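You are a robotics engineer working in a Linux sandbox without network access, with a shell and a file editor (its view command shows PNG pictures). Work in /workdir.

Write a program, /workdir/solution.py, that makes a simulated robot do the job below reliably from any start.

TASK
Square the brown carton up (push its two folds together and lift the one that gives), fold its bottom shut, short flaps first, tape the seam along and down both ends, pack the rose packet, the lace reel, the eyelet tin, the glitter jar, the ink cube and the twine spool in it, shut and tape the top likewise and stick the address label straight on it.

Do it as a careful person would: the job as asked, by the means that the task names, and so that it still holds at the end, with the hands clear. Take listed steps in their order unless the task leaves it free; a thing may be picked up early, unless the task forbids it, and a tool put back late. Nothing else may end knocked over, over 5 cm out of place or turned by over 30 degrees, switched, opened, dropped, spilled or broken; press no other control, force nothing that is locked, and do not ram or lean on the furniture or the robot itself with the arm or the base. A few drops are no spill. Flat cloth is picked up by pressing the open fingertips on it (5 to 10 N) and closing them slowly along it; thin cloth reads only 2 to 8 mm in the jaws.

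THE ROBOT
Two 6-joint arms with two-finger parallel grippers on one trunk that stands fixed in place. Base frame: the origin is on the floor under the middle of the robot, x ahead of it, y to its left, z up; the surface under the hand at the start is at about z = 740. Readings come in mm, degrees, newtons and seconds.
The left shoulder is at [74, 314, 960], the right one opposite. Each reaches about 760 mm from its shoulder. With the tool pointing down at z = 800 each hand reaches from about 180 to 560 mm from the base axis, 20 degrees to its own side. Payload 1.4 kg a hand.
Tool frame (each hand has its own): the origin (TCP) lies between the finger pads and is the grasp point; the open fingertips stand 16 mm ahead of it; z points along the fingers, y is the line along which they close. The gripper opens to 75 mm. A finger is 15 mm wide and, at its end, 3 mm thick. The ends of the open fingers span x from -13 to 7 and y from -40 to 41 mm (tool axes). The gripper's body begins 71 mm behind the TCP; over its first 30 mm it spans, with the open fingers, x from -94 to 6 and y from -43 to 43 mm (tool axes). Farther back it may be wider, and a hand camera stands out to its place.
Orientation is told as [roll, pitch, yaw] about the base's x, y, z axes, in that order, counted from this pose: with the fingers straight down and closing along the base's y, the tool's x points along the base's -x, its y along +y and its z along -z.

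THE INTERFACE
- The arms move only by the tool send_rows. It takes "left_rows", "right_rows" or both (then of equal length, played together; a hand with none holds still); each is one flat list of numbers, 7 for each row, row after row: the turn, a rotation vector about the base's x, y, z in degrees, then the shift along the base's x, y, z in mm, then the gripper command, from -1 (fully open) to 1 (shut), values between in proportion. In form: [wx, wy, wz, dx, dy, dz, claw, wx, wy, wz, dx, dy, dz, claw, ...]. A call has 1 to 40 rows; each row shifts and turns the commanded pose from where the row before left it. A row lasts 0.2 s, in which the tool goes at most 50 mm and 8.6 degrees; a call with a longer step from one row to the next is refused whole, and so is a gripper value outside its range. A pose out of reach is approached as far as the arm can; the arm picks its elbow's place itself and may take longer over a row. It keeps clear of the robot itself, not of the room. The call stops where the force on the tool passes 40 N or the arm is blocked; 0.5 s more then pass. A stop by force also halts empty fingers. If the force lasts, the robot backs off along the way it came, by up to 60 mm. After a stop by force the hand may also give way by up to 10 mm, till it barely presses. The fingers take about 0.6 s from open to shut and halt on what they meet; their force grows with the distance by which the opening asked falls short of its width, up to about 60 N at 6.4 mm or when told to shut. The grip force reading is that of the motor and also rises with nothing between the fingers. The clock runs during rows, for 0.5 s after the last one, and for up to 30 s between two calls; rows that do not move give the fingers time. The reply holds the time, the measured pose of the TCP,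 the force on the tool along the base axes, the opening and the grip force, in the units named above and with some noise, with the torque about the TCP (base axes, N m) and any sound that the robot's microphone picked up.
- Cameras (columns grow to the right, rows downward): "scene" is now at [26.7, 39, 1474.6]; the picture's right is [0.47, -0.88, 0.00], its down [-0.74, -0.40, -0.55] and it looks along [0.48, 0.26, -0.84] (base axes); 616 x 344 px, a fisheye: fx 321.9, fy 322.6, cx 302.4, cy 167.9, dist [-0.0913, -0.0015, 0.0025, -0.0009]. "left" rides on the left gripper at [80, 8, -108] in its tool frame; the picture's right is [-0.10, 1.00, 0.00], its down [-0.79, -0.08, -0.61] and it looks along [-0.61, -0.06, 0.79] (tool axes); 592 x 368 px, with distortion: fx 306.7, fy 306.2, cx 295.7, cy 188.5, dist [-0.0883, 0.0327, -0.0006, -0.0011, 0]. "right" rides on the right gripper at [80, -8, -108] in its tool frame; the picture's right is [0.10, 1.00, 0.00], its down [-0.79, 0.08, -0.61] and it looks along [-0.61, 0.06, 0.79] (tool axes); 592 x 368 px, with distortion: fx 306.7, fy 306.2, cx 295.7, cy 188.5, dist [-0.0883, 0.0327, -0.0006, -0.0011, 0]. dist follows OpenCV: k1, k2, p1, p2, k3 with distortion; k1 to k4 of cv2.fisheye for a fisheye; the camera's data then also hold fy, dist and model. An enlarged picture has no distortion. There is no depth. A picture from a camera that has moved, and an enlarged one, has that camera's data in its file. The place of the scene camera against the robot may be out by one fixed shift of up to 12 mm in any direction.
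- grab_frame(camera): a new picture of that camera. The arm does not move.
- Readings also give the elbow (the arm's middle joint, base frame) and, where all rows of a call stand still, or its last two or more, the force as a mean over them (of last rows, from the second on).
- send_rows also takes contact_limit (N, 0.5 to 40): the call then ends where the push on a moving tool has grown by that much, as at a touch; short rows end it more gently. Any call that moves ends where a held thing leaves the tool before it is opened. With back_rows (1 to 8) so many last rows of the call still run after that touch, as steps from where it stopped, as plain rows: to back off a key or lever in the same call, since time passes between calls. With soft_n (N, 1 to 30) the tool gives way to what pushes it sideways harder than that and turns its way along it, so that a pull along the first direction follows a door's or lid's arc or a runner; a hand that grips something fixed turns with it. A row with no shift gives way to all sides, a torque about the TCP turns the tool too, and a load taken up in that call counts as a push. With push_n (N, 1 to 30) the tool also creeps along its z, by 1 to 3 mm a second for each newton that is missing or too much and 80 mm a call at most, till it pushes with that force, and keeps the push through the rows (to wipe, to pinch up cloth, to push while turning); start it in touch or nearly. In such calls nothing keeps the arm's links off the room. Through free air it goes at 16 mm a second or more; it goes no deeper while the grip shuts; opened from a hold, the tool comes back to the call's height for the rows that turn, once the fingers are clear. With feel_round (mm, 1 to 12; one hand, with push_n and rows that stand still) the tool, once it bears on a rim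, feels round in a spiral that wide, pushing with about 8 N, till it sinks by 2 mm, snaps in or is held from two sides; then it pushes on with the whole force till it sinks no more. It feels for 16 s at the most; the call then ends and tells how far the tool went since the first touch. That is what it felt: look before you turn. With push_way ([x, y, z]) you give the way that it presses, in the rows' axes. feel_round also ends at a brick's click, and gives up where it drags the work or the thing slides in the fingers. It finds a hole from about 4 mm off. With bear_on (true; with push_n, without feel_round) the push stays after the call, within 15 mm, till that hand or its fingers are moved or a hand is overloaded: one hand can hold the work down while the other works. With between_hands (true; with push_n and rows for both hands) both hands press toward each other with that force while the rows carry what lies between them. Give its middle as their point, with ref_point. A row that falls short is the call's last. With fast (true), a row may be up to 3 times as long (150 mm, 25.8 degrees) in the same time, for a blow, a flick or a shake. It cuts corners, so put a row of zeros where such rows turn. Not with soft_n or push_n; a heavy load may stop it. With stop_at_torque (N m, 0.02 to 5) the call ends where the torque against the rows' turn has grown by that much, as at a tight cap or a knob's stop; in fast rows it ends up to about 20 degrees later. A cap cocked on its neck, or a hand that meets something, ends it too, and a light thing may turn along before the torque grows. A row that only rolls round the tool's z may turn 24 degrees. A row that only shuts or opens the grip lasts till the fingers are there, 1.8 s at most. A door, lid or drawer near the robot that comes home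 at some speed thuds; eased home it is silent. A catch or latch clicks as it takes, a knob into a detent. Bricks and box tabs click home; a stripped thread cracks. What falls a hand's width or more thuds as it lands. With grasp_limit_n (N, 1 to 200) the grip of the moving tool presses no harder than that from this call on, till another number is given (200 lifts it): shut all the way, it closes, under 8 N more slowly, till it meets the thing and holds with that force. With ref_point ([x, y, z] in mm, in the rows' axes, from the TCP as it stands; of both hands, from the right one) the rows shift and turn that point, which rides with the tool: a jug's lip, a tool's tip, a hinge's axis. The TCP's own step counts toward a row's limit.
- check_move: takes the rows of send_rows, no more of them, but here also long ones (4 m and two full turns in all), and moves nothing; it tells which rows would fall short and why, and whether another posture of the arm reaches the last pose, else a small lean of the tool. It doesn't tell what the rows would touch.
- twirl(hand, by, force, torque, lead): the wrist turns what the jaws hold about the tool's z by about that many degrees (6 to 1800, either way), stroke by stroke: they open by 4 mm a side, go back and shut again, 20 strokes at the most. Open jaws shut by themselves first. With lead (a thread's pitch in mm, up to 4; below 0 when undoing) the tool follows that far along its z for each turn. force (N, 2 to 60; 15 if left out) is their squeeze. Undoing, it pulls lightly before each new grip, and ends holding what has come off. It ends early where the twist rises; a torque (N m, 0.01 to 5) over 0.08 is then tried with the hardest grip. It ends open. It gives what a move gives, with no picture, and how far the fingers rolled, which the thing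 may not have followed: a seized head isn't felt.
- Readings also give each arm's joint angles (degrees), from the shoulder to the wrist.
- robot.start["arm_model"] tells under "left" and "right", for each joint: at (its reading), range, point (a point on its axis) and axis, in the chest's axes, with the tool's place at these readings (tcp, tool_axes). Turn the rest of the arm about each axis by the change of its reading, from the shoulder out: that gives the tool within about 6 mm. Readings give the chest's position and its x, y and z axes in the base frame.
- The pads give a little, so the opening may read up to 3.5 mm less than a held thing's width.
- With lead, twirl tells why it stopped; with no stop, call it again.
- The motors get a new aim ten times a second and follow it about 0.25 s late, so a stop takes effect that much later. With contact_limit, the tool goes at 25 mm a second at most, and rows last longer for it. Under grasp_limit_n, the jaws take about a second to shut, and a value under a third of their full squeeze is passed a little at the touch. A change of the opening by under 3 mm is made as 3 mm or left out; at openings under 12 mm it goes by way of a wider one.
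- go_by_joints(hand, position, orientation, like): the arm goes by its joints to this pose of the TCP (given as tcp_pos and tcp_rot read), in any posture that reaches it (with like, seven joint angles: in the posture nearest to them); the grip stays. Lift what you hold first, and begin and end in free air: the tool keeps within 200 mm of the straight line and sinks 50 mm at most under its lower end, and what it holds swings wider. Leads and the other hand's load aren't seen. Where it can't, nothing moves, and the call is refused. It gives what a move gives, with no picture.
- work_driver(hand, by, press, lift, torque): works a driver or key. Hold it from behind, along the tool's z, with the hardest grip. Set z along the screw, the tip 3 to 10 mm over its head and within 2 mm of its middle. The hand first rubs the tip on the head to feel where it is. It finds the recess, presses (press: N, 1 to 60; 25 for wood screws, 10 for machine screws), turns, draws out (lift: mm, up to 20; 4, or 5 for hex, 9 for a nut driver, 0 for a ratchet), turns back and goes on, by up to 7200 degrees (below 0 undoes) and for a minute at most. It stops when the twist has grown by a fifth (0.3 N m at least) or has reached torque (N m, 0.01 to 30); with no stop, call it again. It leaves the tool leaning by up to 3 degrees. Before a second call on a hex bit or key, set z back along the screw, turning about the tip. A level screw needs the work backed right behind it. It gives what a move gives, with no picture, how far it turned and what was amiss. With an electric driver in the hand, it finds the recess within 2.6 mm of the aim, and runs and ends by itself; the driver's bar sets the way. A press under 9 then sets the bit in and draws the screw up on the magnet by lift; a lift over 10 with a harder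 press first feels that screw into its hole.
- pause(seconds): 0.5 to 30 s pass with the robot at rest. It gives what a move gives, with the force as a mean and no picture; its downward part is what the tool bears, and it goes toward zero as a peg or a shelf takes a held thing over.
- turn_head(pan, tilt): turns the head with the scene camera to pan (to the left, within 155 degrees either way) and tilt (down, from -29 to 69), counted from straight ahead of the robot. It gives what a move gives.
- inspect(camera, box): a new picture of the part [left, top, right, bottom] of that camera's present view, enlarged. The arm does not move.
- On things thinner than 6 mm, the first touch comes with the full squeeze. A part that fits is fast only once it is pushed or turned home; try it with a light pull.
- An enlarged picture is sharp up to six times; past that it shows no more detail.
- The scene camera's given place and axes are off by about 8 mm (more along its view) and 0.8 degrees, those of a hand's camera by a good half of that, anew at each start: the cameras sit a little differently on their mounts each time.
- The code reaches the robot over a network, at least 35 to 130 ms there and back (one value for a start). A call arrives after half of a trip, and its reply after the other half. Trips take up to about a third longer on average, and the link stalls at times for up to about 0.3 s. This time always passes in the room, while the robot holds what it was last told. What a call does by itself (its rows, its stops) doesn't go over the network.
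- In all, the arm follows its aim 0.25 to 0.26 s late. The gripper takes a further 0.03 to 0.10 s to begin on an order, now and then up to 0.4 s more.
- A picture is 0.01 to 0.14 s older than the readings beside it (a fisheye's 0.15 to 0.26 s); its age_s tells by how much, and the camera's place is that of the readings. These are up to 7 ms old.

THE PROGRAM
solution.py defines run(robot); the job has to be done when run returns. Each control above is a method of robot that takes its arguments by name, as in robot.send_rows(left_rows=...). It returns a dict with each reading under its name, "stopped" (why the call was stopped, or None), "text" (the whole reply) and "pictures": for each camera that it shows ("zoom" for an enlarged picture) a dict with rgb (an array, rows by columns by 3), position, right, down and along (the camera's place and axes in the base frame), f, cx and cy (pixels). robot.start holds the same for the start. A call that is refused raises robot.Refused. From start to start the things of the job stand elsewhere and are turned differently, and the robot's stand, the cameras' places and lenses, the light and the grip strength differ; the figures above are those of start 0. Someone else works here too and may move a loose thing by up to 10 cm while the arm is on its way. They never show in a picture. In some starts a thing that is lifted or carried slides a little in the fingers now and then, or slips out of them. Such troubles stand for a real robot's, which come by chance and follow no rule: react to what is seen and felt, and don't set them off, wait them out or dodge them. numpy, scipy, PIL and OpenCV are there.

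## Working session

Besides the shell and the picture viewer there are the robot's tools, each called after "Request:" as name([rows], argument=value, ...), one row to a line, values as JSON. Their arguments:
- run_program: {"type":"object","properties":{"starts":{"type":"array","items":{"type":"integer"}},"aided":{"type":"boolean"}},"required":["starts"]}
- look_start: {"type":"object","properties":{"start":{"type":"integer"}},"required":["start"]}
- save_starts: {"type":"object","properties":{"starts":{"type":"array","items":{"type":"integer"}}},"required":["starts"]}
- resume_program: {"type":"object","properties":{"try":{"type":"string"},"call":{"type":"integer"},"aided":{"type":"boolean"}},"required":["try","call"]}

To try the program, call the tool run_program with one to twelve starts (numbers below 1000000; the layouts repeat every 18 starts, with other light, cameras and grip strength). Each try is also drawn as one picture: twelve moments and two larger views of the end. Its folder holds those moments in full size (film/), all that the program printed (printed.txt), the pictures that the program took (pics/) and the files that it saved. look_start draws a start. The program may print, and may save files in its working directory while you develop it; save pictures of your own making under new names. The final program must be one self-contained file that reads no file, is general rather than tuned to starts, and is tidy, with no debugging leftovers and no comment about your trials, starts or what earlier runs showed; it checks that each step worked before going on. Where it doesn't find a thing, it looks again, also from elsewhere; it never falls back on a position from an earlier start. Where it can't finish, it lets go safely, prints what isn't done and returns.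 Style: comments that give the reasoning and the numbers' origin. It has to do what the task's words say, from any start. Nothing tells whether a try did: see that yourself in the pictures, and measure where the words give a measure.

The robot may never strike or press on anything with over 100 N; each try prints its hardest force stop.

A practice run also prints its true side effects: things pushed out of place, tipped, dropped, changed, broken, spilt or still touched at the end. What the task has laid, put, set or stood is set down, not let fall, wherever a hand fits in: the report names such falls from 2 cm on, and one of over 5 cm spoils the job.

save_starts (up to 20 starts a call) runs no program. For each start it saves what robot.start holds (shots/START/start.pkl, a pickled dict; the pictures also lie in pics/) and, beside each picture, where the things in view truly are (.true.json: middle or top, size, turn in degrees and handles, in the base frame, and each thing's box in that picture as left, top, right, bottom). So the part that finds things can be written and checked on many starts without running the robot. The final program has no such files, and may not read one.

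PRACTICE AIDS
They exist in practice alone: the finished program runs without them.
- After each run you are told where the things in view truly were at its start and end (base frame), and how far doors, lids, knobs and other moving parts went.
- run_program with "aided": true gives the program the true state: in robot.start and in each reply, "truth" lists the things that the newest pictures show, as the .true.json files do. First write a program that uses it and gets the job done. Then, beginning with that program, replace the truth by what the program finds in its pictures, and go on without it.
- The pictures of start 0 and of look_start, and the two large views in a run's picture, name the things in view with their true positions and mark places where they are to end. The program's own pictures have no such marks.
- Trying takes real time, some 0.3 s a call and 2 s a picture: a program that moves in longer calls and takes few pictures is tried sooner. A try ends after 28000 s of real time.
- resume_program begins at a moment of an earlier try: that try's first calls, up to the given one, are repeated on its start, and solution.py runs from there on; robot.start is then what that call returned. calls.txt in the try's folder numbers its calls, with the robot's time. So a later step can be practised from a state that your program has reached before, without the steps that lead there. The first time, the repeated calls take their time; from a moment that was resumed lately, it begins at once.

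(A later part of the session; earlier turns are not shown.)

```bash
cd /workdir && cat src/01_head.py src/02_arm.py src/03_rig.py
```

```text
"""Erects a flat carton, tapes its bottom, packs six things, tapes its top and labels it.

Units are mm, degrees and newtons, in the robot's base frame.  The program has four layers:
the arms (kinematics and an error model), the rig (moves, with collision checks), the eyes
(models fitted to pictures, which also calibrate arms and cameras) and the job's steps.
"""
import contextlib
import copy
import itertools

import cv2
import numpy as np
from scipy.ndimage import gaussian_filter1d
from scipy.spatial.transform import Rotation

EX, EY, EZ = np.eye(3)
ZERO = np.zeros(3)
TABLE = 740.0


class Trouble(Exception):
    """A step did not work out; the message says what was seen or felt."""


# ------------------------------------------------------------------------------- geometry

def vec(*values):
    return np.array(values, float)


def norm(v):
    return np.linalg.norm(v, axis=-1)


def unit(v):
    return v / norm(v)[..., None]


def spin(turn_vector):
    """Rotation matrix (or matrices) for a rotation vector in degrees."""
    return Rotation.from_rotvec(np.radians(turn_vector)).as_matrix()


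def turn(axis, degrees):
    return spin(np.multiply.outer(degrees, axis))


def turn_between(start, end):
    """Rotation vector, in degrees, that takes one set of axes to another."""
    return np.degrees(Rotation.from_matrix(end @ start.T).as_rotvec())


def sin(degrees):
    return np.sin(np.radians(degrees))


def cos(degrees):
    return np.cos(np.radians(degrees))


def heading(yaw):
    return vec(cos(yaw), sin(yaw), 0)


def yaw_of(v):
    return float(np.degrees(np.arctan2(v[1], v[0])))


def wrap(degrees, period=360):
    return (degrees + period / 2) % period - period / 2


def at_height(point, z):
    return vec(point[0], point[1], z)


def grid(*ticks):
    return np.stack(np.meshgrid(*ticks, indexing="ij"), -1).astype(float)


def tool_axes(along, camera_side):
    """Tool axes with the fingers along one direction and the camera toward another."""
    z = unit(along)
    x = unit(camera_side - (camera_side @ z) * z)
    return np.c_[x, np.cross(z, x), z]


def leaning(toward, lean, camera_side=None):
    """Fingers that point down and, by `lean`, toward a level direction; camera underneath."""
    along = toward * sin(lean) - EZ * cos(lean)
    return tool_axes(along, -toward if camera_side is None else camera_side)


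class Place:
    """A frame on the table: u along a thing, v to the left of that, z the height as it is."""

    def __init__(self, centre, yaw):
        self.centre, self.yaw = at_height(centre, 0), float(yaw)
        self.u, self.v = heading(yaw), heading(yaw + 90)
        self.axes = np.c_[self.u, self.v, EZ]

    def __call__(self, u, v, z):
        return self.centre + self.axes @ vec(u, v, z)

    def moved(self, values):
        """Shifted by x and y, and turned."""
        return Place(self.centre + at_height(values, 0), self.yaw + values[2])

    def off(self, other):
        """Distance and turn to another place."""
        return norm(other.centre - self.centre), abs(wrap(other.yaw - self.yaw))


class Block:
    """A box in space: something to keep clear of, or a plate of the carton."""

    def __init__(self, centre, axes, half):
        self.centre, self.axes, self.half = centre, axes, np.asarray(half, float)

    def distance(self, points):
        beyond = np.abs((points - self.centre) @ self.axes) - self.half
        return norm(np.maximum(beyond, 0)) + np.minimum(beyond.max(-1), 0)

    def entry(self, origin, rays):
        """How far along each ray from `origin` the box begins; infinite for a miss."""
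        start = (origin - self.centre) @ self.axes
        slope = 1 / (rays @ self.axes + 1e-12)
        a, b = (-self.half - start) * slope, (self.half - start) * slope
        near, far = np.minimum(a, b).max(-1), np.maximum(a, b).min(-1)
        return np.where((near <= far) & (near > 0), near, np.inf)


# ----------------------------------------------------------------------------------- arms

# The left arm as robot.start["arm_model"] gives it, at the joint angles REFERENCE: a point
# on each joint's axis, then the middle between the fingertips.  The right arm mirrors it.
REFERENCE = vec(0, 0, 90, 0, 90, 0)
JOINT_POINTS = vec((60, 300, 919), (80, 300, 960), (80, 300, 1224), (325, 300, 1284),
                   (399, 300, 1284), (434, 300, 1284), (581.3, 300, 1240))
TOOL_AT_REFERENCE = vec((0, 0, 1), (0, 1, 0), (-1, 0, 0))
LOWEST, HIGHEST = vec(-148, -88, 2, -88, 2, -118), vec(173, 118, 175, 88, 178, 118)
TIP_AHEAD = 16.0                      # of the TCP; all aims here are for the fingertips
FULL_OPEN = 75.0
PARKED = vec(-65, 0, 85, 80, 90, 0)   # swung outward, off the scene camera's view of the work

# Degrees per N m.  GIVE is how far a joint's reading yields to a load (measured by pressing
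# on the table); SAG is the bending beyond the reading, a first guess for the calibration.
GIVE = vec(0.1, 0.1, 0.15, 2.6, 3.8, 5.0)
SAG = vec(0.04, 0.04, 0.05, 0.3, 0.5, 0.4)
PLAY = vec(0, 0, 0, 0.17, 0.17, 0)    # degrees that the wrist's gears shift when a load turns over
LINK_MASSES = (1.47, 0.98, 0.47, 0.4, 0.8)     # kg, upper arm to gripper


class Aim:
    """Where a hand is to rest, and the force and torque that it exerts there."""

    def __init__(self, tip, axes, force=ZERO, torque=ZERO):
        self.tip, self.axes, self.force, self.torque = tip, axes, force, torque

    def pushing(self, force, point=None):
        """The same aim with one more force, exerted at `point` or else at the tips."""
        lever = ZERO if point is None else (point - self.tip) / 1000
        return Aim(self.tip, self.axes, self.force + force, self.torque + np.cross(lever, force))

    def shifted(self, shift):
        return Aim(self.tip + shift, self.axes, self.force, self.torque)

    def back(self, distance):
        return Aim(self.tip - distance * self.axes[:, 2], self.axes)

    def slack(self):
        return Aim(self.tip, self.axes)

    def toward(self, other, share):
        def mix(a, b):
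            return a + share * (b - a)
        axes = spin(share * turn_between(self.axes, other.axes)) @ self.axes
        return Aim(mix(self.tip, other.tip), axes, mix(self.force, other.force),
                   mix(self.torque, other.torque))


def finger_offset(axes, which):
    """From the middle between the open fingertips to the tip on the tool's +y or -y side."""
    return axes @ vec(-3, 39 * which, 0)


def finger_aim(point, axes, which):
    return Aim(point - finger_offset(axes, which), axes)


class Arm:
    """One arm.  True joint angles are the readings plus offsets plus bending under load."""

    def __init__(self, name, side):
        self.name, self.side = name, side
        self.points = JOINT_POINTS * vec(1, side, 1)
        self.pivots = vec((0, 0, -side), EY, EY, EY, (0, 0, side), (-side, 0, 0))
        self.offsets, self.sag = np.zeros(6), SAG.copy()
        self.trunk = np.eye(3), ZERO  # turn and shift from the robot's own frame to the true one
        self.reading = None           # joint angles as last read
        self.told = None              # TCP and axes as last commanded
        self.aim = None
        self.trim = np.zeros(6)       # added to commands against joint friction
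        self.jaws = FULL_OPEN         # opening asked for
        self.width = FULL_OPEN        # opening as read
        self.cargo = np.zeros((0, 4))  # balls round what it carries: tool x, y, z and radius

    def chain(self, joints, as_read=False):
        """Fingertip, tool axes, joint points and joint axes, for one posture or many."""
        joints = np.asarray(joints) - REFERENCE
        turned, shift = (np.eye(3), ZERO) if as_read else self.trunk
        axes = np.broadcast_to(turned, joints.shape[:-1] + (3, 3))
        point = np.broadcast_to(turned @ self.points[0] + shift, joints.shape[:-1] + (3,))
        points, pivots = [], []
        for i in range(6):
            points.append(point)
            pivots.append(axes @ self.pivots[i])
            axes = axes @ turn(self.pivots[i], joints[..., i])
            point = point + axes @ (self.points[i + 1] - self.points[i])
        return point, axes @ TOOL_AT_REFERENCE, np.stack(points, -2), np.stack(pivots, -2)

    def solve(self, tip, axes, as_read=False):
        """Joint angles for a pose, and the degrees left to the nearest limit of reach."""
        if not as_read:
            tip, axes = (tip - self.trunk[1]) @ self.trunk[0], self.trunk[0].T @ axes
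        wrist = tip - axes @ vec(44, 0, 182.3) - at_height(self.points[0], 960)
        swing = yaw_of(wrist)
        along = turn(EZ, -swing) @ axes[:, 2]
        sideways = np.degrees(np.arcsin(np.clip(along[1], -1, 1)))
        dip = (np.degrees(np.arctan2(-along[2], along[0])) + 90) % 360 - 90
        out, up = np.hypot(*wrist[:2]) - 20 - 74 * cos(dip), wrist[2] + 74 * sin(dip)
        upper, fore = 264.0, np.hypot(245, 60)
        bend = np.arccos(np.clip((out**2 + up**2 - upper**2 - fore**2) / (2 * upper * fore), -1, 1))
        shoulder = np.degrees(np.arctan2(out, up)
                              - np.arctan2(fore * np.sin(bend), upper + fore * np.cos(bend)))
        elbow = np.degrees(bend + np.arctan2(60, 245))
        rest = (turn(EZ, swing) @ turn(EY, dip) @ turn(EZ, sideways)).T @ axes @ TOOL_AT_REFERENCE.T
        roll = np.degrees(np.arctan2(rest[2, 1], rest[1, 1]))
        joints = vec(-self.side * swing, shoulder, elbow, dip - shoulder - elbow + 90,
                     90 + self.side * sideways, -self.side * roll)
        stretch_left = (upper + fore - np.hypot(out, up)) / 2
        return joints, min((joints - LOWEST).min(), (HIGHEST - joints).min(), stretch_left)

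    def torques(self, joints, aim=None):
        """Joint torques (N m) from the arm's own weight, and from what the hand exerts."""
        tip, axes, points, pivots = self.chain(joints)
        middles = [(points[i] + points[i + 1]) / 2 for i in (1, 2, 3)]
        middles += [0.3 * points[4] + 0.7 * points[5], tip - axes @ vec(35, 0, 116)]
        weight = np.zeros((6, 3))
        for i, (mass, middle) in enumerate(zip(LINK_MASSES, middles)):
            weight[:i + 2] += np.cross(middle - points[:i + 2], -9.81 * mass * EZ) / 1000
        exerted = ZERO if aim is None else np.cross(tip - points, aim.force) / 1000 + aim.torque
        return (pivots * weight).sum(1), (pivots * exerted).sum(1)

    def error(self, load):
        """True joint angles less their readings, under these torques."""
        return self.offsets + self.sag * load + PLAY * np.tanh(load / 0.1)

    def command(self, joints, aim):
        """What to ask of the soft joints so that they truly rest at `joints` under a load."""
        weight, exerted = self.torques(joints, aim)
        return joints - self.error(weight - exerted) + GIVE * exerted + self.trim

    @property
    def load(self):
        return np.subtract(*self.torques(self.reading, self.aim))

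    @property
    def joints(self):
        return self.reading + self.error(self.load)

    @property
    def pose(self):
        return Aim(*self.chain(self.joints)[:2])

    @property
    def lag(self):
        """How far the fingertips stand from their aim."""
        return self.pose.tip - self.aim.tip

    def compliance(self):
        """Millimetres that the fingertips yield to a newton, as a matrix."""
        tip, _, points, pivots = self.chain(self.joints)
        levers = np.cross(pivots, tip - points)
        return levers.T @ (levers * np.radians(GIVE)[:, None]) / 1000

    def balls(self, joints, width=None):
        """Centres and radii of balls that cover the arm from the elbow on, with its cargo."""
        tip, axes, points, _ = self.chain(joints)
        half = (self.width if width is None else width) / 2
        hand = [(80, 8 * self.side, -124, 22), (35, 0, -124, 16), (-44, 0, -122, 38)]
        for s in (-1, 1):
            hand += [(-5, s * (half + 2), -8, 10), (-14, s * (half + 7), -35, 20),
                     (-18, s * (half + 8), -65, 23), (-62, s * (half + 8), -68, 23),
                     (-18, s * 22, -88, 25), (-70, s * 22, -88, 25)]
        hand = np.r_[vec(*hand), self.cargo]
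        elbow, wrist = points[..., 2:3, :], points[..., 3:4, :]
        forearm = elbow + vec(0, 0.35, 0.7)[:, None] * (wrist - elbow)
        in_hand = tip[..., None, :] + hand[:, :3] @ np.swapaxes(axes, -1, -2)
        return (np.concatenate([forearm, points[..., 3:, :], in_hand], -2),
                np.r_[52, 48, 46, 42, 32, 38, hand[:, 3]])

    def body_gap(self, joints):
        """Room to the robot's own base plate, mast and shoulders, as check_move reckons it."""
        tip, axes, points, _ = self.chain(joints, as_read=True)
        hand = vec((-44, 0, -126), (80, 8 * self.side, -124), (-90, 0, -76), (0, 0, 0),
                   (-44, 43, -86), (-44, -43, -86))
        centres = np.concatenate([points[..., 2:4, :].mean(-2, keepdims=True), points[..., 3:, :],
                                  tip[..., None, :] + hand @ np.swapaxes(axes, -1, -2)], -2)
        x, y, z = np.moveaxis(centres, -1, 0)
        plate = (np.hypot(np.maximum(x - 174, 0), np.maximum(z - 853, 0))
                 + np.minimum(np.maximum(x - 174, z - 853), 0))
        mast = np.hypot(x + 35, y) - 32
        shoulder = np.hypot(np.hypot(x - 60, np.abs(y) - 300), np.maximum(z - 980, 0)) - np.where(y * self.side > 0, 66, 110)
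        radii = vec(49, 33, 19, 37, 35, 16, 13, 18, 28, 28)
        return (np.minimum(np.minimum(plate, mast), shoulder) - radii).min(-1)

    def room(self, *aims):
        """The least that any of the aims leaves to a joint's limit (degrees) or the body (mm)."""
        least = np.inf
        for aim in aims:
            joints, margin = self.solve(aim.tip, aim.axes)
            if margin > 0:
                asked = self.command(joints, aim) - self.trim
                margin = min(margin, (asked - LOWEST).min(), (HIGHEST - asked).min(),
                             self.body_gap(asked) - 5)
            least = min(least, margin)
        return least


# ---------------------------------------------------------------------------------- moves

ROW_SHIFT, ROW_TURN = 45.0, 8.0       # just inside what one row of send_rows may do
CLUTTER = TABLE + 80                  # nothing that lies on the table is taller than this


def read_pose(reply, arm):
    turned = Rotation.from_euler("xyz", reply[arm.name + "_tcp_rot"], degrees=True)
    return vec(*reply[arm.name + "_tcp_pos"]), turned.as_matrix() * vec(-1, 1, -1)


class Rig:
    """Moves the two arms to aims in the true frame, and keeps track of what they were told."""

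    def __init__(self, robot):
        self.robot = robot
        self.left, self.right = self.arms = Arm("left", 1), Arm("right", -1)
        self.obstacles = {}           # name: list of Blocks that travel keeps clear of
        self.terrain = None
        self.sounds = []
        self.read(robot.start)
        for arm in self.arms:
            self.forget_aim(arm)

    def read(self, reply):
        """Takes in a reply.  Joint angles come from the TCP's pose, which is read more finely."""
        for arm in self.arms:
            point, axes = read_pose(reply, arm)
            arm.reading = arm.solve(point + TIP_AHEAD * axes[:, 2], axes, as_read=True)[0]
            arm.width = reply[arm.name + "_gripper_width"]
        self.sounds += [line for line in reply.get("text", "").splitlines() if "heard" in line]
        self.reply = reply
        return reply

    def forget_aim(self, arm, told=None):
        """After a stop the robot goes on from where the hand is, and so must we."""
        arm.told = told or read_pose(self.reply, arm)
        arm.aim, arm.trim = None, np.zeros(6)
        arm.aim = arm.pose

    def heard(self, word):
        return sum(line.count(word) for line in self.sounds)

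    def send(self, commands, **options):
        """Plays joint commands, one a row, for one arm or both; False if the robot stopped."""
        poses = {}
        for arm, joints in commands.items():
            tips, axes = arm.chain(np.array(joints), as_read=True)[:2]
            poses[arm] = [arm.told] + list(zip(tips - TIP_AHEAD * axes[..., 2], axes))
        rows = {arm: [] for arm in commands}
        for i in range(len(joints)):
            steps = {arm: np.r_[turn_between(p[i][1], p[i + 1][1]), p[i + 1][0] - p[i][0]]
                     for arm, p in poses.items()}
            parts = 1 + int(max(max(norm(s[:3]) / ROW_TURN, norm(s[3:]) / ROW_SHIFT)
                                for s in steps.values()))
            for arm, step in steps.items():
                rows[arm] += [np.r_[step / parts, 1 - 2 * arm.jaws / FULL_OPEN]] * parts
        for first in range(0, len(rows[arm]), 40):
            lists = {arm.name + "_rows": np.round(r[first:first + 40], 4).ravel().tolist()
                     for arm, r in rows.items()}
            reply = self.read(self.robot.send_rows(**lists, **options))
            if reply["stopped"] or "out of reach" in reply["text"]:
                for arm in commands:
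                    self.forget_aim(arm)
                return False
        for arm in commands:
            arm.told = poses[arm][-1]
        return True

    def follow(self, paths, step=10, rest=0, may_stop=False, **options):
        """Takes hands in straight lines through lists of aims, in time with each other."""
        commands = {arm: [] for arm in paths}
        for i in range(max(map(len, paths.values()))):
            legs = {arm: (([arm.aim] + path)[min(i, len(path))], path[min(i, len(path) - 1)])
                    for arm, path in paths.items()}
            count = 1 + int(max(max(norm(b.tip - a.tip), 3 * norm(turn_between(a.axes, b.axes)),
                                    2 * norm(b.force - a.force)) for a, b in legs.values()) / step)
            for arm, (start, end) in legs.items():
                for k in range(1, count + 1):
                    aim = start.toward(end, k / count)
                    joints, margin = arm.solve(aim.tip, aim.axes)
                    if margin < -1:
                        raise Trouble(f"the {arm.name} hand cannot reach {aim.tip.round()}")
                    commands[arm].append(np.clip(arm.command(joints, aim), LOWEST + 0.5, HIGHEST - 0.5))
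        for arm, path in paths.items():
            arm.aim = path[-1]
            commands[arm] += commands[arm][-1:] * rest
        arrived = self.send(commands, **options)
        if not arrived and not may_stop:
            raise Trouble(f"a move was cut short ({self.reply['stopped'] or 'out of reach'})")
        return arrived

    def move(self, arm, *aims, **options):
        return self.follow({arm: list(aims)}, **options)

    def shift(self, arm, shift, **options):
        return self.move(arm, arm.aim.shifted(shift), **options)

    def settle(self, *arms, within=0.7):
        """Joint friction leaves a free hand a few mm off its aim: nudge the joints until not."""
        for _ in range(4):
            off = [arm for arm in arms if norm(arm.lag) > within]
            if not off:
                return
            for arm in off:
                missing = arm.solve(arm.aim.tip, arm.aim.axes)[0] - arm.joints
                arm.trim = np.clip(arm.trim + 0.8 * missing, -3, 3)
            self.follow({arm: [arm.aim] for arm in off})

    def bear(self, arm, aim, force):
        """Presses on a surface that should lie at an aim; tells how far off it was met.

        The wrist is soft in one way only, so a hand that is told to go into a surface presses
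        far harder than meant.  Hence it touches lightly first and takes that place for its aim.
        """
        self.move(arm, aim.shifted(2 * unit(force)).pushing(3 * unit(force)), step=3, rest=1)
        self.move(arm, Aim(arm.pose.tip, aim.axes).pushing(force), step=6, rest=1)
        return arm.aim.tip - aim.tip

    def lift_off(self, arm, shift):
        """Takes the force off a hand where it stands, so that it drags nothing along, and leaves."""
        here = Aim(arm.pose.tip, arm.aim.axes)
        self.move(arm, here, here.shifted(6 * unit(shift)), step=4)
        self.move(arm, here.shifted(shift), step=25)

    def back_off(self, arm):
        """Leaves whatever a hand is touching: back along its fingers and up, as far as it reaches."""
        here = arm.pose
        if np.abs(arm.joints - PARKED).max() > 5:
            way = [here.back(back).shifted(up * EZ) for back, up in ((0, 0), (25, 5), (50, 15), (75, 40), (75, 80))]
            way = list(itertools.takewhile(lambda aim: arm.room(aim) > 0, way))
            if way:
                self.move(arm, *way, may_stop=True)

    def push_home(self, arm, most, within=2):
        """A hand that slides a load stays behind its aim: adds level force, up to `most`, till it is there."""
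        for _ in range(5):
            if norm(arm.lag[:2]) < within or norm(arm.aim.force[:2]) > most:
                return
            missing = at_height(np.linalg.solve(arm.compliance()[:2, :2], -arm.lag[:2]), 0)
            self.move(arm, arm.aim.pushing(missing * min(1, 3 / norm(missing))), rest=1)

    def grip(self, arm, opening, force=200):
        """Sets the jaws and waits for them; returns the opening as read."""
        arm.jaws = opening
        self.move(arm, arm.aim, rest=5, grasp_limit_n=force)
        return arm.width

    def wait(self, seconds):
        self.read(self.robot.pause(seconds=seconds))

    def gaps(self, arm, joints, width=None, floor=CLUTTER, ignore=()):
        """Room between an arm, in one posture or many, and each thing that it must not touch."""
        centres, radii = arm.balls(joints, width)
        other = self.right if arm is self.left else self.left
        others, other_radii = other.balls(other.joints)
        rooms = [(norm(centres[..., None, :] - others) - other_radii).min(-1), centres[..., 2] - floor]
        if self.terrain:
            rooms.append(self.terrain.distance(centres))
        rooms += [np.min([block.distance(centres) for block in blocks], 0)
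                  for name, blocks in self.obstacles.items() if blocks and name not in ignore]
        return np.stack([(room - radii).min(-1) for room in rooms] + [arm.body_gap(joints)], -1)

    def gap(self, *args, **options):
        return self.gaps(*args, **options).min(-1)

    def route(self, arm, start, end, width):
        """A free path in joint space: trees grow from both ends till they meet, then corners are cut."""
        def apart(a, b):
            return norm((a - b) * (1, 1, 1, 0.5, 0.5, 0.3))

        def passable(a, b):
            # An end of the path may lie close to the work; the margin grows away from it.
            postures = np.linspace(a, b, 3 + int(apart(a, b) / 2.5))
            allowed = [rooms + apart(postures, e)[:, None] / 3 - 1 for e, rooms in ends]
            return (self.gaps(arm, postures, width) > np.minimum(np.minimum(*allowed), 12)).all()

        def nearest(paths, posture):
            return paths[np.argmin(apart(np.array([path[-1] for path in paths]), posture))]

        ends = [(e, self.gaps(arm, e, width)) for e in (start, end)]
        if passable(start, end):
            return [start, end]
        random, trees = np.random.default_rng(0), ([[start]], [[end]])
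        for i in range(3000):
            own, other = trees[i % 2], trees[1 - i % 2]
            target = start + random.random() * (end - start) + random.normal(size=6) * random.uniform(3, 45)
            target = np.clip(target, LOWEST + 6, HIGHEST - 6)
            path = nearest(own, target)
            way = path[-1] + (target - path[-1]) * min(1, random.uniform(5, 30) / apart(target, path[-1]))
            if passable(path[-1], way):
                own.append(path + [way])
                if passable(way, nearest(other, way)[-1]):
                    corners = (own[-1] + nearest(other, way)[::-1])[::-1 if i % 2 else 1]
                    break
        else:
            raise Trouble(f"the {arm.name} arm finds no free way")
        for _ in range(40):
            i = random.integers(1, max(len(corners) - 1, 2))
            if len(corners) > 2 and passable(corners[i - 1], corners[i + 1]):
                del corners[i]
            elif len(corners) > 2:
                way = corners[i] + random.uniform(0.1, 0.5) * (corners[i + random.choice((-1, 1))] - corners[i])
                if passable(corners[i - 1], way) and passable(way, corners[i + 1]):
                    corners[i] = way
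        return corners

    def travel(self, arm, aim, opening=None):
        """Swings an arm through free air to an aim, setting the jaws on the way."""
        end, margin = arm.solve(aim.tip, aim.axes)
        if margin < 0:
            raise Trouble(f"the {arm.name} hand cannot reach {aim.tip.round()}")
        start, before = arm.joints, arm.aim
        corners = self.route(arm, start, end, max(arm.width, opening or 0))
        postures = []
        for a, b in zip(corners, corners[1:]):
            tips, axes = arm.chain(np.linspace(a, b, 9))[:2]
            swing = max(norm(turn_between(axes[i], axes[i + 1])) for i in range(8))
            count = 1 + int(8 * max(norm(np.diff(tips, axis=0)).max() / 38, swing / 7))
            postures += list(np.linspace(a, b, count + 1)[1:])
        arm.jaws = arm.jaws if opening is None else opening
        arm.aim, arm.trim = aim, np.zeros(6)
        commands = [np.clip(arm.command(joints, before.toward(aim, (i + 1) / len(postures))),
                            LOWEST + 0.5, HIGHEST - 0.5) for i, joints in enumerate(postures)]
        if not self.send({arm: commands + commands[-1:] * 2}):
            raise Trouble(f"the {arm.name} arm was stopped on its way")

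    def park(self, *arms):
        for arm in arms or self.arms:
            if np.abs(arm.joints - PARKED).max() > 5:
                self.travel(arm, Aim(*arm.chain(PARKED)[:2]))
```

```bash
cd /workdir && cat src/04_view.py src/05_carton.py src/06_eyes.py
```

```text
# ------------------------------------------------------------------------------- pictures

def sample(image, pixels):
    flat = np.clip(pixels.reshape(-1, 2), -9999, 9999).astype(np.float32)
    padded = np.resize(flat, (1 + len(flat) // 1000, 1000, 2))       # remap wants a small grid
    values = cv2.remap(image, padded, None, cv2.INTER_LINEAR, borderMode=cv2.BORDER_REPLICATE)
    return values.reshape(-1, *image.shape[2:])[:len(flat)].reshape(pixels.shape[:-1] + image.shape[2:])


def hue(rgb):
    """Logarithms of red to green and of green to blue, which shade leaves alone, and of green."""
    logs = np.log(rgb.astype(np.float32) + 4)
    return np.concatenate([logs[..., :2] - logs[..., 1:], logs[..., 1:2]], -1)


def fit(residuals, values, spreads, scale, start=None, rounds=3):
    """Robust Gauss-Newton.  Values are drawn to `start` (or zero) as their spreads allow."""
    start = np.zeros(len(values)) if start is None else start
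    for _ in range(rounds):
        r = residuals(values)
        slopes = np.array([(residuals(values + 1e-3 * nudge) - r) / 1e-3
                           for nudge in np.diag(spreads)]).T
        weights = 1 / (1 + (r / scale)**2)**2 / scale**2
        values = values - spreads * np.linalg.solve(
            slopes.T @ (slopes * weights[:, None]) + np.eye(len(values)),
            slopes.T @ (weights * r) + (values - start) / spreads)
    return values


class View:
    """A picture with its camera's lens and pose (axes: right, down, along)."""

    def __init__(self, picture):
        self.rgb = np.asarray(picture["rgb"])
        self.position = vec(*picture["position"])
        u, _, v = np.linalg.svd(np.c_[picture["right"], picture["down"], picture["along"]])
        self.axes = u @ v
        self.focal = vec(picture["f"], picture.get("fy", picture["f"]))
        self.middle = vec(picture["cx"], picture["cy"])
        self.fisheye = picture.get("model") == "fisheye"
        self.bends = np.array(picture.get("dist", [0] * 5), float)
        self.size = vec(*self.rgb.shape[1::-1])

    def moved(self, rotation, shift):
        """The same picture after the camera's pose has been put through a rigid motion."""
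        view = copy.copy(self)
        view.position, view.axes = rotation @ self.position + shift, rotation @ self.axes
        return view

    def nudged(self, values):
        """The same picture with the camera shifted, and turned where it stands."""
        view = copy.copy(self)
        view.position, view.axes = self.position + values[:3], spin(values[3:]) @ self.axes
        return view

    def pixels(self, points):
        local = (points - self.position) @ self.axes
        depth = np.maximum(local[..., 2], 0.4 * norm(local))   # keeps far-out points off the picture
        x, y, k = local[..., 0] / depth, local[..., 1] / depth, self.bends
        r2 = x * x + y * y
        if self.fisheye:
            t = np.arctan(np.sqrt(r2))
            gain = t * np.polyval([k[3], k[2], k[1], k[0], 1], t * t) / (np.sqrt(r2) + 1e-12)
            x, y = x * gain, y * gain
        else:
            gain = np.polyval([k[4], k[1], k[0], 1], r2)
            x, y = (x * gain + 2 * k[2] * x * y + k[3] * (r2 + 2 * x * x),
                    y * gain + 2 * k[3] * x * y + k[2] * (r2 + 2 * y * y))
        return np.stack([x, y], -1) * self.focal + self.middle

    def rays(self, pixels):
        points = ((np.asarray(pixels, float) - self.middle) / self.focal).reshape(-1, 1, 2)
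        if self.fisheye:
            points = cv2.fisheye.undistortPoints(points, np.eye(3), self.bends)
        elif self.bends.any():
            points = cv2.undistortPointsIter(points, np.eye(3), self.bends, None, None, (3, 20, 1e-7))
        return unit(np.c_[points.reshape(-1, 2), np.ones(len(points))] @ self.axes.T)

    def shows(self, points, border=5):
        pixels = self.pixels(points)
        ahead = unit(points - self.position) @ self.axes[:, 2] > 0.45
        return ahead & ((pixels > border) & (pixels < self.size - 1 - border)).all(-1)


# ----------------------------------------------------------------------------- the carton

# Measured in pictures: inner length and width, the board, the walls' heights and the flaps.
LENGTH, WIDTH, BOARD = 240.0, 170.0, 3.5
LONG_WALL, SHORT_WALL, FLAP = 101.0, 94.0, 86.5
FLAP_SLIT = 3.0                       # each flap ends this far short of the corners


class Carton:
    """The carton as twelve plates.

    Lying, its place is the middle of the wall that it lies on, with u from the left fold to
    the right one and the bottom flaps at -v.  Standing, its place is its middle, u along it.
    `corner` is the angle between the walls at the left fold, `short` and `long` are how far
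    the upper flaps are folded in; the lower ones are open or shut.
    """

    def __init__(self, place, lying=False, corner=90.0, shut_below=False, short=(0, 0), long=(0, 0)):
        self.place, self.lying, self.corner, self.shut_below = place, lying, corner, shut_below
        self.short, self.long = tuple(short), tuple(long)

    def but(self, **changes):
        other = copy.copy(self)
        vars(other).update(changes)
        return other

    def varied(self, values):
        """Changed in x, y, yaw, the corner, the two short flaps and the two long ones."""
        return self.but(place=self.place.moved(values), corner=self.corner + values[3],
                        short=tuple(self.short + values[4:6]), long=tuple(self.long + values[6:8]))

    @property
    def middle(self):
        """Height of the middle of the standing carton's walls."""
        return TABLE + LONG_WALL / 2 + (BOARD / 2 if self.shut_below else FLAP)

    @property
    def rim(self):
        """Height of the hinges of the upper long flaps."""
        return self.middle + LONG_WALL / 2

    @property
    def top(self):
        return self.rim + BOARD / 2

    def plates(self):
        u, v = self.place.u, self.place.v
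        if self.lying:
            tube, side = -v, u * cos(self.corner) + EZ * sin(self.corner)
            first = self.place(-LENGTH / 2, 0, TABLE + BOARD)
        else:
            tube, side = EZ, u * cos(self.corner) + v * sin(self.corner)
            first = self.place(0, 0, self.middle) - u * LENGTH / 2 - side * WIDTH / 2
        corners = first + np.cumsum([ZERO, u * LENGTH, side * WIDTH, -u * LENGTH], 0)
        plates = []
        for i, folded in enumerate((self.long[0], self.short[1], self.long[1], self.short[0])):
            edge = corners[(i + 1) % 4] - corners[i]
            along, height = unit(edge), (LONG_WALL, SHORT_WALL)[i % 2]
            outward = np.cross(along, tube)
            centre = corners[i] + edge / 2 + outward * BOARD / 2
            plates.append(Block(centre, np.c_[along, tube, outward], (norm(edge) / 2, height / 2, BOARD / 2)))
            for end, angle in ((1, folded), (-1, 90 * self.shut_below)):
                way = end * tube * cos(angle) - outward * sin(angle)
                plates.append(Block(centre + end * tube * height / 2 + way * FLAP / 2,
                                    np.c_[along, way, np.cross(along, way)],
                                    (norm(edge) / 2 - FLAP_SLIT, FLAP / 2, BOARD / 2)))
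        return plates


def on_plates(plates, rows):
    """Rows of plate number, point, tangent and normal, taken from the plates' frames to the base's."""
    numbers = rows[:, 0].astype(int)
    axes = np.array([plate.axes for plate in plates])[numbers]
    points, tangents, normals = np.einsum("nij,nkj->kni", axes, rows[:, 1:].reshape(-1, 3, 3))
    return points + np.array([plate.centre for plate in plates])[numbers], tangents, normals


# -------------------------------------------------------------------------------- cameras

HEAD = dict(pan=-4, tilt=60)          # the fisheye then takes in the whole table
CARTON_TINT = vec(0.39, 0.17)         # of the board, less that of the table in the same picture
TIP_CORNERS = vec((5.7, -39.6, 0), (5.7, 39.6, 0))     # of the open fingers, on the camera's side


def flat_outline(eye=vec(0, 0, 5000)):
    """Points (u, v, z) round the flat carton as seen from `eye`, and their outward normals."""
    fold = WIDTH - LENGTH / 2                           # where the two upper walls meet
    far, long, short = LENGTH / 2 + WIDTH, LONG_WALL / 2 + FLAP, SHORT_WALL / 2 + FLAP
    low, high = TABLE + 2 * BOARD, TABLE + 13.5         # the layers gape by 2 degrees
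    left, right = -LENGTH / 2 + FLAP_SLIT, far - FLAP_SLIT
    lines = [((-LENGTH / 2, -42, low), (-LENGTH / 2, 42, low), -EX), ((far, -45, high), (far, 45, high), EX)]
    for s in (-1, 1):
        lines += [((fold + 8, s * long, high), (right - 5, s * long, high), s * EY),
                  ((right, s * 58, high), (right, s * (long - 5), high), EX),
                  ((left, s * 55, low), (left, s * (short - 5), low), -EX),
                  ((left, s * short, low), (fold - 8, s * short, high), s * EY)]
    points, normals = [], []
    for a, b, normal in lines:
        for point in np.linspace(a, b, int(norm(vec(*a) - b) / 8))[1:]:
            # On the left half the long flap below sticks out, unless the short one hides it.
            below = vec(point[0], normal[1] * long, TABLE + BOARD)
            spread = [(p - eye) @ normal / (eye[2] - p[2]) for p in (point, below)]
            points.append(below if normal[1] and point[0] < fold and spread[1] > spread[0] else point)
            normals.append(normal)
    return np.array(points), np.array(normals)


def outline_misses(view, place, edges):
    """Pixels by which the model's outline misses the edges that were found."""
    outline, found, across = edges
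    return ((view.pixels(place.centre + outline @ place.axes.T) - found) * across).sum(1)


def across_edges(view, points, tangents, normals):
    """Where model edge points fall in a picture, and the outward direction there."""
    pixels = view.pixels(points)
    along = unit(view.pixels(points + tangents) - pixels + 1e-9)
    across = along[:, ::-1] * vec(-1, 1)
    outward = ((view.pixels(points + normals) - pixels) * across).sum(1)
    return pixels, across * np.where(outward < 0, -1, 1)[:, None]


def profiles(image, pixels, across, steps):
    """The image along short lines across edges, each the mean of three such lines."""
    lines = pixels[:, None] + steps[:, None] * across[:, None]
    along = (across[:, ::-1] * vec(-1, 1))[:, None]
    return sum(sample(image, lines + k * along) for k in (-1.5, 0, 1.5)) / 3


def steepest(slopes, steps, reach):
    """Offset and height of the highest peak of each row, favouring those near the middle."""
    best = np.clip(np.argmax(slopes * np.exp(-(steps / reach)**2 / 2), 1), 1, len(steps) - 2)
    a, b, c = (slopes[np.arange(len(best)), best + k] for k in (-1, 0, 1))
    part = np.clip((a - c) / (2 * np.minimum(a - 2 * b + c, -1e-6)), -1, 1)
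    return steps[best] + part * (steps[1] - steps[0]), b


class Cameras:
    """Takes pictures and puts them in their true places; finds those places to begin with."""

    def __init__(self, rig):
        self.rig = rig
        self.errors = {name: np.zeros(6) for name in ("scene", "left", "right")}   # shift, turn
        self.table_hues = {}
        self.latest = {}              # each camera's last whole picture, for aiming zooms

    def take(self, arm=None, around=None):
        """A picture from the scene camera or a hand's, enlarged round some points if given."""
        name, robot = arm.name if arm else "scene", self.rig.robot
        if around is None or arm or name not in self.latest:
            self.latest[name] = self.register(robot.grab_frame(camera=name)["pictures"][name], arm)
        whole = self.corrected(self.latest[name])
        if around is None:
            return whole
        pixels = whole.pixels(np.array(around))
        low = np.clip(pixels.min(0), 0, whole.size - 30)
        high = np.clip(pixels.max(0), low + 29, whole.size - 1)
        box = [int(side) for side in (*low, *high)]
        return self.corrected(self.register(robot.inspect(camera=name, box=box)["pictures"]["zoom"], arm))

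    def register(self, picture, arm):
        view = View(picture)
        view.camera, view.arm = arm.name if arm else "scene", arm
        view.as_read = view.position, view.axes
        if arm:
            view.reading, view.load = arm.reading, arm.load
            view.tool = arm.chain(arm.reading, as_read=True)[:2]
        return view

    def corrected(self, view):
        view, error = copy.copy(view), self.errors[view.camera]
        position, axes = view.as_read
        if view.arm is None:
            view.position, view.axes = position + error[:3], spin(error[3:]) @ axes
        else:
            arm, (read_tip, read_axes) = view.arm, view.tool
            tip, tool = arm.chain(view.reading + arm.error(view.load))[:2]
            view.position = tip + tool @ (read_axes.T @ (position - read_tip) + error[:3])
            view.axes = tool @ spin(error[3:]) @ read_axes.T @ axes
        return view

    def learn_table(self, views, points):
        """The table is the greenest thing that many of these points on it show."""
        hues = np.concatenate([hue(sample(view.rgb, view.pixels(points[view.shows(points)]))) for view in views])
        self.table_hues[views[0].camera] = np.median(hues[hues[:, 0] < np.percentile(hues[:, 0], 25) + 0.06], 0)

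    def hues(self, view, rgb):
        """Hues in which the table is zero, so that a camera's colour cast and gain drop out."""
        return hue(rgb) - self.table_hues[view.camera]

    def is_table(self, view, rgb):
        return norm(self.hues(view, rgb)[..., :2]) < 0.12

    def is_board(self, view, rgb):
        return norm(self.hues(view, rgb)[..., :2] - CARTON_TINT) < 0.2

    def plan_view(self, view, xs, ys, z=TABLE):
        """The picture laid out on a level plane: rows follow xs, columns ys."""
        points = grid(xs, ys, [z])[:, :, 0]
        return sample(view.rgb, view.pixels(points)) * view.shows(points, 1)[..., None]

    def find_flat_carton(self):
        """Slides and turns a rectangle over the board-coloured part of the table."""
        view = self.take()
        xs, ys = np.arange(0, 900, 4.0), np.arange(-800, 700, 4.0)
        if "scene" not in self.table_hues:
            spots = grid(np.arange(300, 620, 10), np.arange(-500, 360, 10), [TABLE])
            self.learn_table([view], spots.reshape(-1, 3))
        board = self.is_board(view, self.plan_view(view, xs, ys, TABLE + 8))
        cells = grid(np.arange(-280, 281, 4), np.arange(-280, 281, 4))
        half = vec(LENGTH + WIDTH, LONG_WALL + 2 * FLAP) / 2
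        best = (0, None)
        for yaw in range(-178, 0, 2):                   # the bottom flaps face the robot
            beyond = (np.abs(cells @ Place(ZERO, yaw).axes[:2, :2]) - half).max(-1)
            pattern = np.select([beyond < 0, beyond < 25], [1, -1]) / (beyond < 0).sum()
            scores = cv2.filter2D(board.astype(np.float32), -1, pattern.astype(np.float32),
                                  borderType=cv2.BORDER_CONSTANT)
            i, j = np.unravel_index(scores.argmax(), scores.shape)
            if scores[i, j] > best[0]:
                best = scores[i, j], Place(vec(xs[i], ys[j], 0) - heading(yaw) * WIDTH / 2, yaw)
        if best[0] < 0.6:
            raise Trouble("no flat carton is to be seen")
        return best[1]

    def flat_edges(self, view, place, reach):
        """Outline points of the flat carton, the pixels where they show, and the normals there."""
        outline, normals = flat_outline((view.position - place.centre) @ place.axes)
        points, normals = place.centre + outline @ place.axes.T, normals @ place.axes.T
        pixels, across = across_edges(view, points, np.cross(normals, EZ), normals)
        steps = np.arange(-reach - 2, reach + 2.1, 0.5)
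        colours = profiles(view.rgb.astype(np.float32), pixels, across, steps)
        brown = colours[..., 0] - np.exp(self.table_hues[view.camera][0]) * colours[..., 1]
        offsets, _ = steepest(-gaussian_filter1d(brown, 2, order=1), steps, reach)
        found = pixels + offsets[:, None] * across
        sides = profiles(view.rgb.astype(np.float32), found, across, vec(-4, 7))
        good = (view.shows(points, 10) & (np.abs(offsets) < reach)
                & self.is_board(view, sides[:, 0]) & self.is_table(view, sides[:, 1]))
        return outline[good], found[good], across[good]

    def viewpoints(self, arm, place, count):
        """Postures, as unlike as can be, in which a hand's camera sees much of the flat carton."""
        lens = self.register(self.rig.robot.start["pictures"][arm.name], None)
        start_tip, start_axes = read_pose(self.rig.robot.start, arm)
        start_tip = start_tip + TIP_AHEAD * start_axes[:, 2]
        outline, normals = flat_outline()
        outline = place.centre + outline @ place.axes.T
        random = np.random.default_rng(1)
        postures = random.uniform((-20, -20, 40, -10, 35, -105), (85, 70, 150, 80, 145, 105), (20000, 6))
        tips, axes = arm.chain(postures)[:2]
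        near = (axes[:, 2, 2] < -0.4) & (tips[:, 2] < 1020) & (tips[:, 0] > 220) & (tips[:, 2] > 840)
        postures, tips, axes = postures[near], tips[near], axes[near]
        usable = []
        for i in np.flatnonzero(self.rig.gap(arm, postures, FULL_OPEN) > 25):
            rotation = axes[i] @ start_axes.T
            view = lens.moved(rotation, tips[i] - rotation @ start_tip)
            seen = (view.shows(outline, 25) & (view.pixels(outline)[:, 1] < 175)    # above the fingers
                    & (norm(outline - view.position) < 520))
            if min((seen & (np.abs(normals[:, k]) > 0.5)).sum() for k in (0, 1)) >= 16:
                usable.append(postures[i])
        if len(usable) < count:
            raise Trouble(f"the {arm.name} hand's camera gets no view of the carton")
        usable, weights = np.array(usable), vec(1, 1, 1, 1, 1, 0.6)
        chosen, tour = [usable.mean(0)], [arm.joints]
        while len(chosen) <= count:
            apart = norm((usable[:, None] - chosen) * weights).min(1)
            chosen.append(usable[apart.argmax()])
        chosen = chosen[1:]
        while chosen:
            tour.append(chosen.pop(int(np.argmin(norm((chosen - tour[-1]) * weights)))))
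        return tour[1:]

    def trace_flat(self, view, place):
        """The flat carton's edges in a view whose pose is still some degrees out; None if lost."""
        outline, normals = flat_outline()
        points, normals = place.centre + outline @ place.axes.T, normals @ place.axes.T
        pixels, across = across_edges(view, points, np.cross(normals, EZ), normals)
        board = np.pad(self.is_board(view, view.rgb), 1).astype(np.float32)
        table = np.pad(self.is_table(view, view.rgb), 1).astype(np.float32)
        shifts = grid(np.arange(-90, 91, 3), np.arange(-90, 91, 3)).reshape(-1, 1, 2)
        scores = (sample(board, pixels - 9 * across + shifts) * sample(table, pixels + 9 * across + shifts)).sum(1)
        right, down = np.degrees(shifts[np.argmax(scores - norm(shifts[:, 0]) / 30), 0] / view.focal)
        view = view.nudged(np.r_[ZERO, view.axes @ vec(down, -right, 0)])
        values = np.zeros(6)
        for reach in (28, 20, 12, 6, 3, 3):
            edges = self.flat_edges(view.nudged(values), place, reach)
            if len(edges[0]) < 15:
                return None
            values = fit(lambda v: outline_misses(view.nudged(v), place, edges), values,
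                         vec(25, 25, 25, 5, 5, 5), reach / 3, rounds=2)
        return edges if np.median(np.abs(outline_misses(view.nudged(values), place, edges))) < 0.5 else None

    def fingertip_pixels(self, views):
        """The open fingers' topmost points; only the fingers are dark in most of a hand's views."""
        grey = np.percentile([view.rgb.mean(2) for view in views], 75, axis=0).astype(np.float32)
        found = []
        for expected in self.tip_pixels(views[0]):
            window = expected + grid(*[np.arange(-25, 25, 0.125)] * 2)[..., ::-1]
            patch = sample(grey, window)
            dark = patch < (np.percentile(patch, 5) + np.median(patch[:80])) / 2
            parts = cv2.connectedComponents(dark.astype(np.uint8))[1]
            finger = window[parts == np.bincount(parts[-1], dark[-1]).argmax()]
            top = finger[:, 1].min()
            found.append((finger[finger[:, 1] < top + 1, 0].mean(), top))
        return np.array(found)

    def tip_pixels(self, view):
        tip, tool = view.arm.chain(view.reading + view.arm.error(view.load))[:2]
        return self.corrected(view).pixels(tip + TIP_CORNERS @ tool.T)

    def calibrate(self, views, place):
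        """Fits the flat carton's place and all errors of arms and cameras to its outline.

        The carton's known size and the table's height fix the scale and the level, and the
        two shoulders fix the rest.  Spreads are the errors that the robot's description gives.
        """
        def apply(values):
            self.errors["scene"] = values[3:9]
            lean, chest = spin(vec(*values[9:11], 0)), vec(0, 0, 960)
            for arm, own in zip(self.rig.arms, values[12:].reshape(2, 3, 6)):
                arm.trunk = lean, chest - lean @ chest + values[11] * EZ
                arm.offsets, self.errors[arm.name], arm.sag = own[0], own[1], SAG + own[2]
            return place.moved(values)

        def misses(values):
            at = apply(values)
            return np.concatenate([outline_misses(self.corrected(view), at, edges) for view, edges in traced]
                                  + [(self.tip_pixels(view) - found).ravel() for view, found in tips] * 12)

        traced = [(view, self.trace_flat(self.corrected(view), place)) for view in views]
        traced = [(view, edges) for view, edges in traced if edges]
        for camera, least in (("scene", 1), ("left", 6), ("right", 6)):
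            if sum(view.camera == camera for view, _ in traced) < least:
                raise Trouble(f"the {camera} camera does not make out the flat carton")
        by_hand = [[view for view in views if view.arm is arm] for arm in self.rig.arms]
        tips = [(own[0], self.fingertip_pixels(own)) for own in by_hand]
        per_arm = [2] * 6 + [2] * 3 + [0.3] * 3 + [0.001, 0.02, 0.02, 0.06, 0.1, 0.001]
        spreads = vec(30, 30, 6, 9, 9, 9, 0.8, 0.8, 0.8, 0.5, 1, 4, *per_arm, *per_arm)
        values = np.zeros(len(spreads))
        for scale in (20, 5, 2, 1.5):
            values = fit(misses, values, spreads, scale, rounds=2)
        if np.median(np.abs(misses(values))) > 0.7:
            raise Trouble("the cameras' pictures of the flat carton do not agree")
        return apply(values)
```

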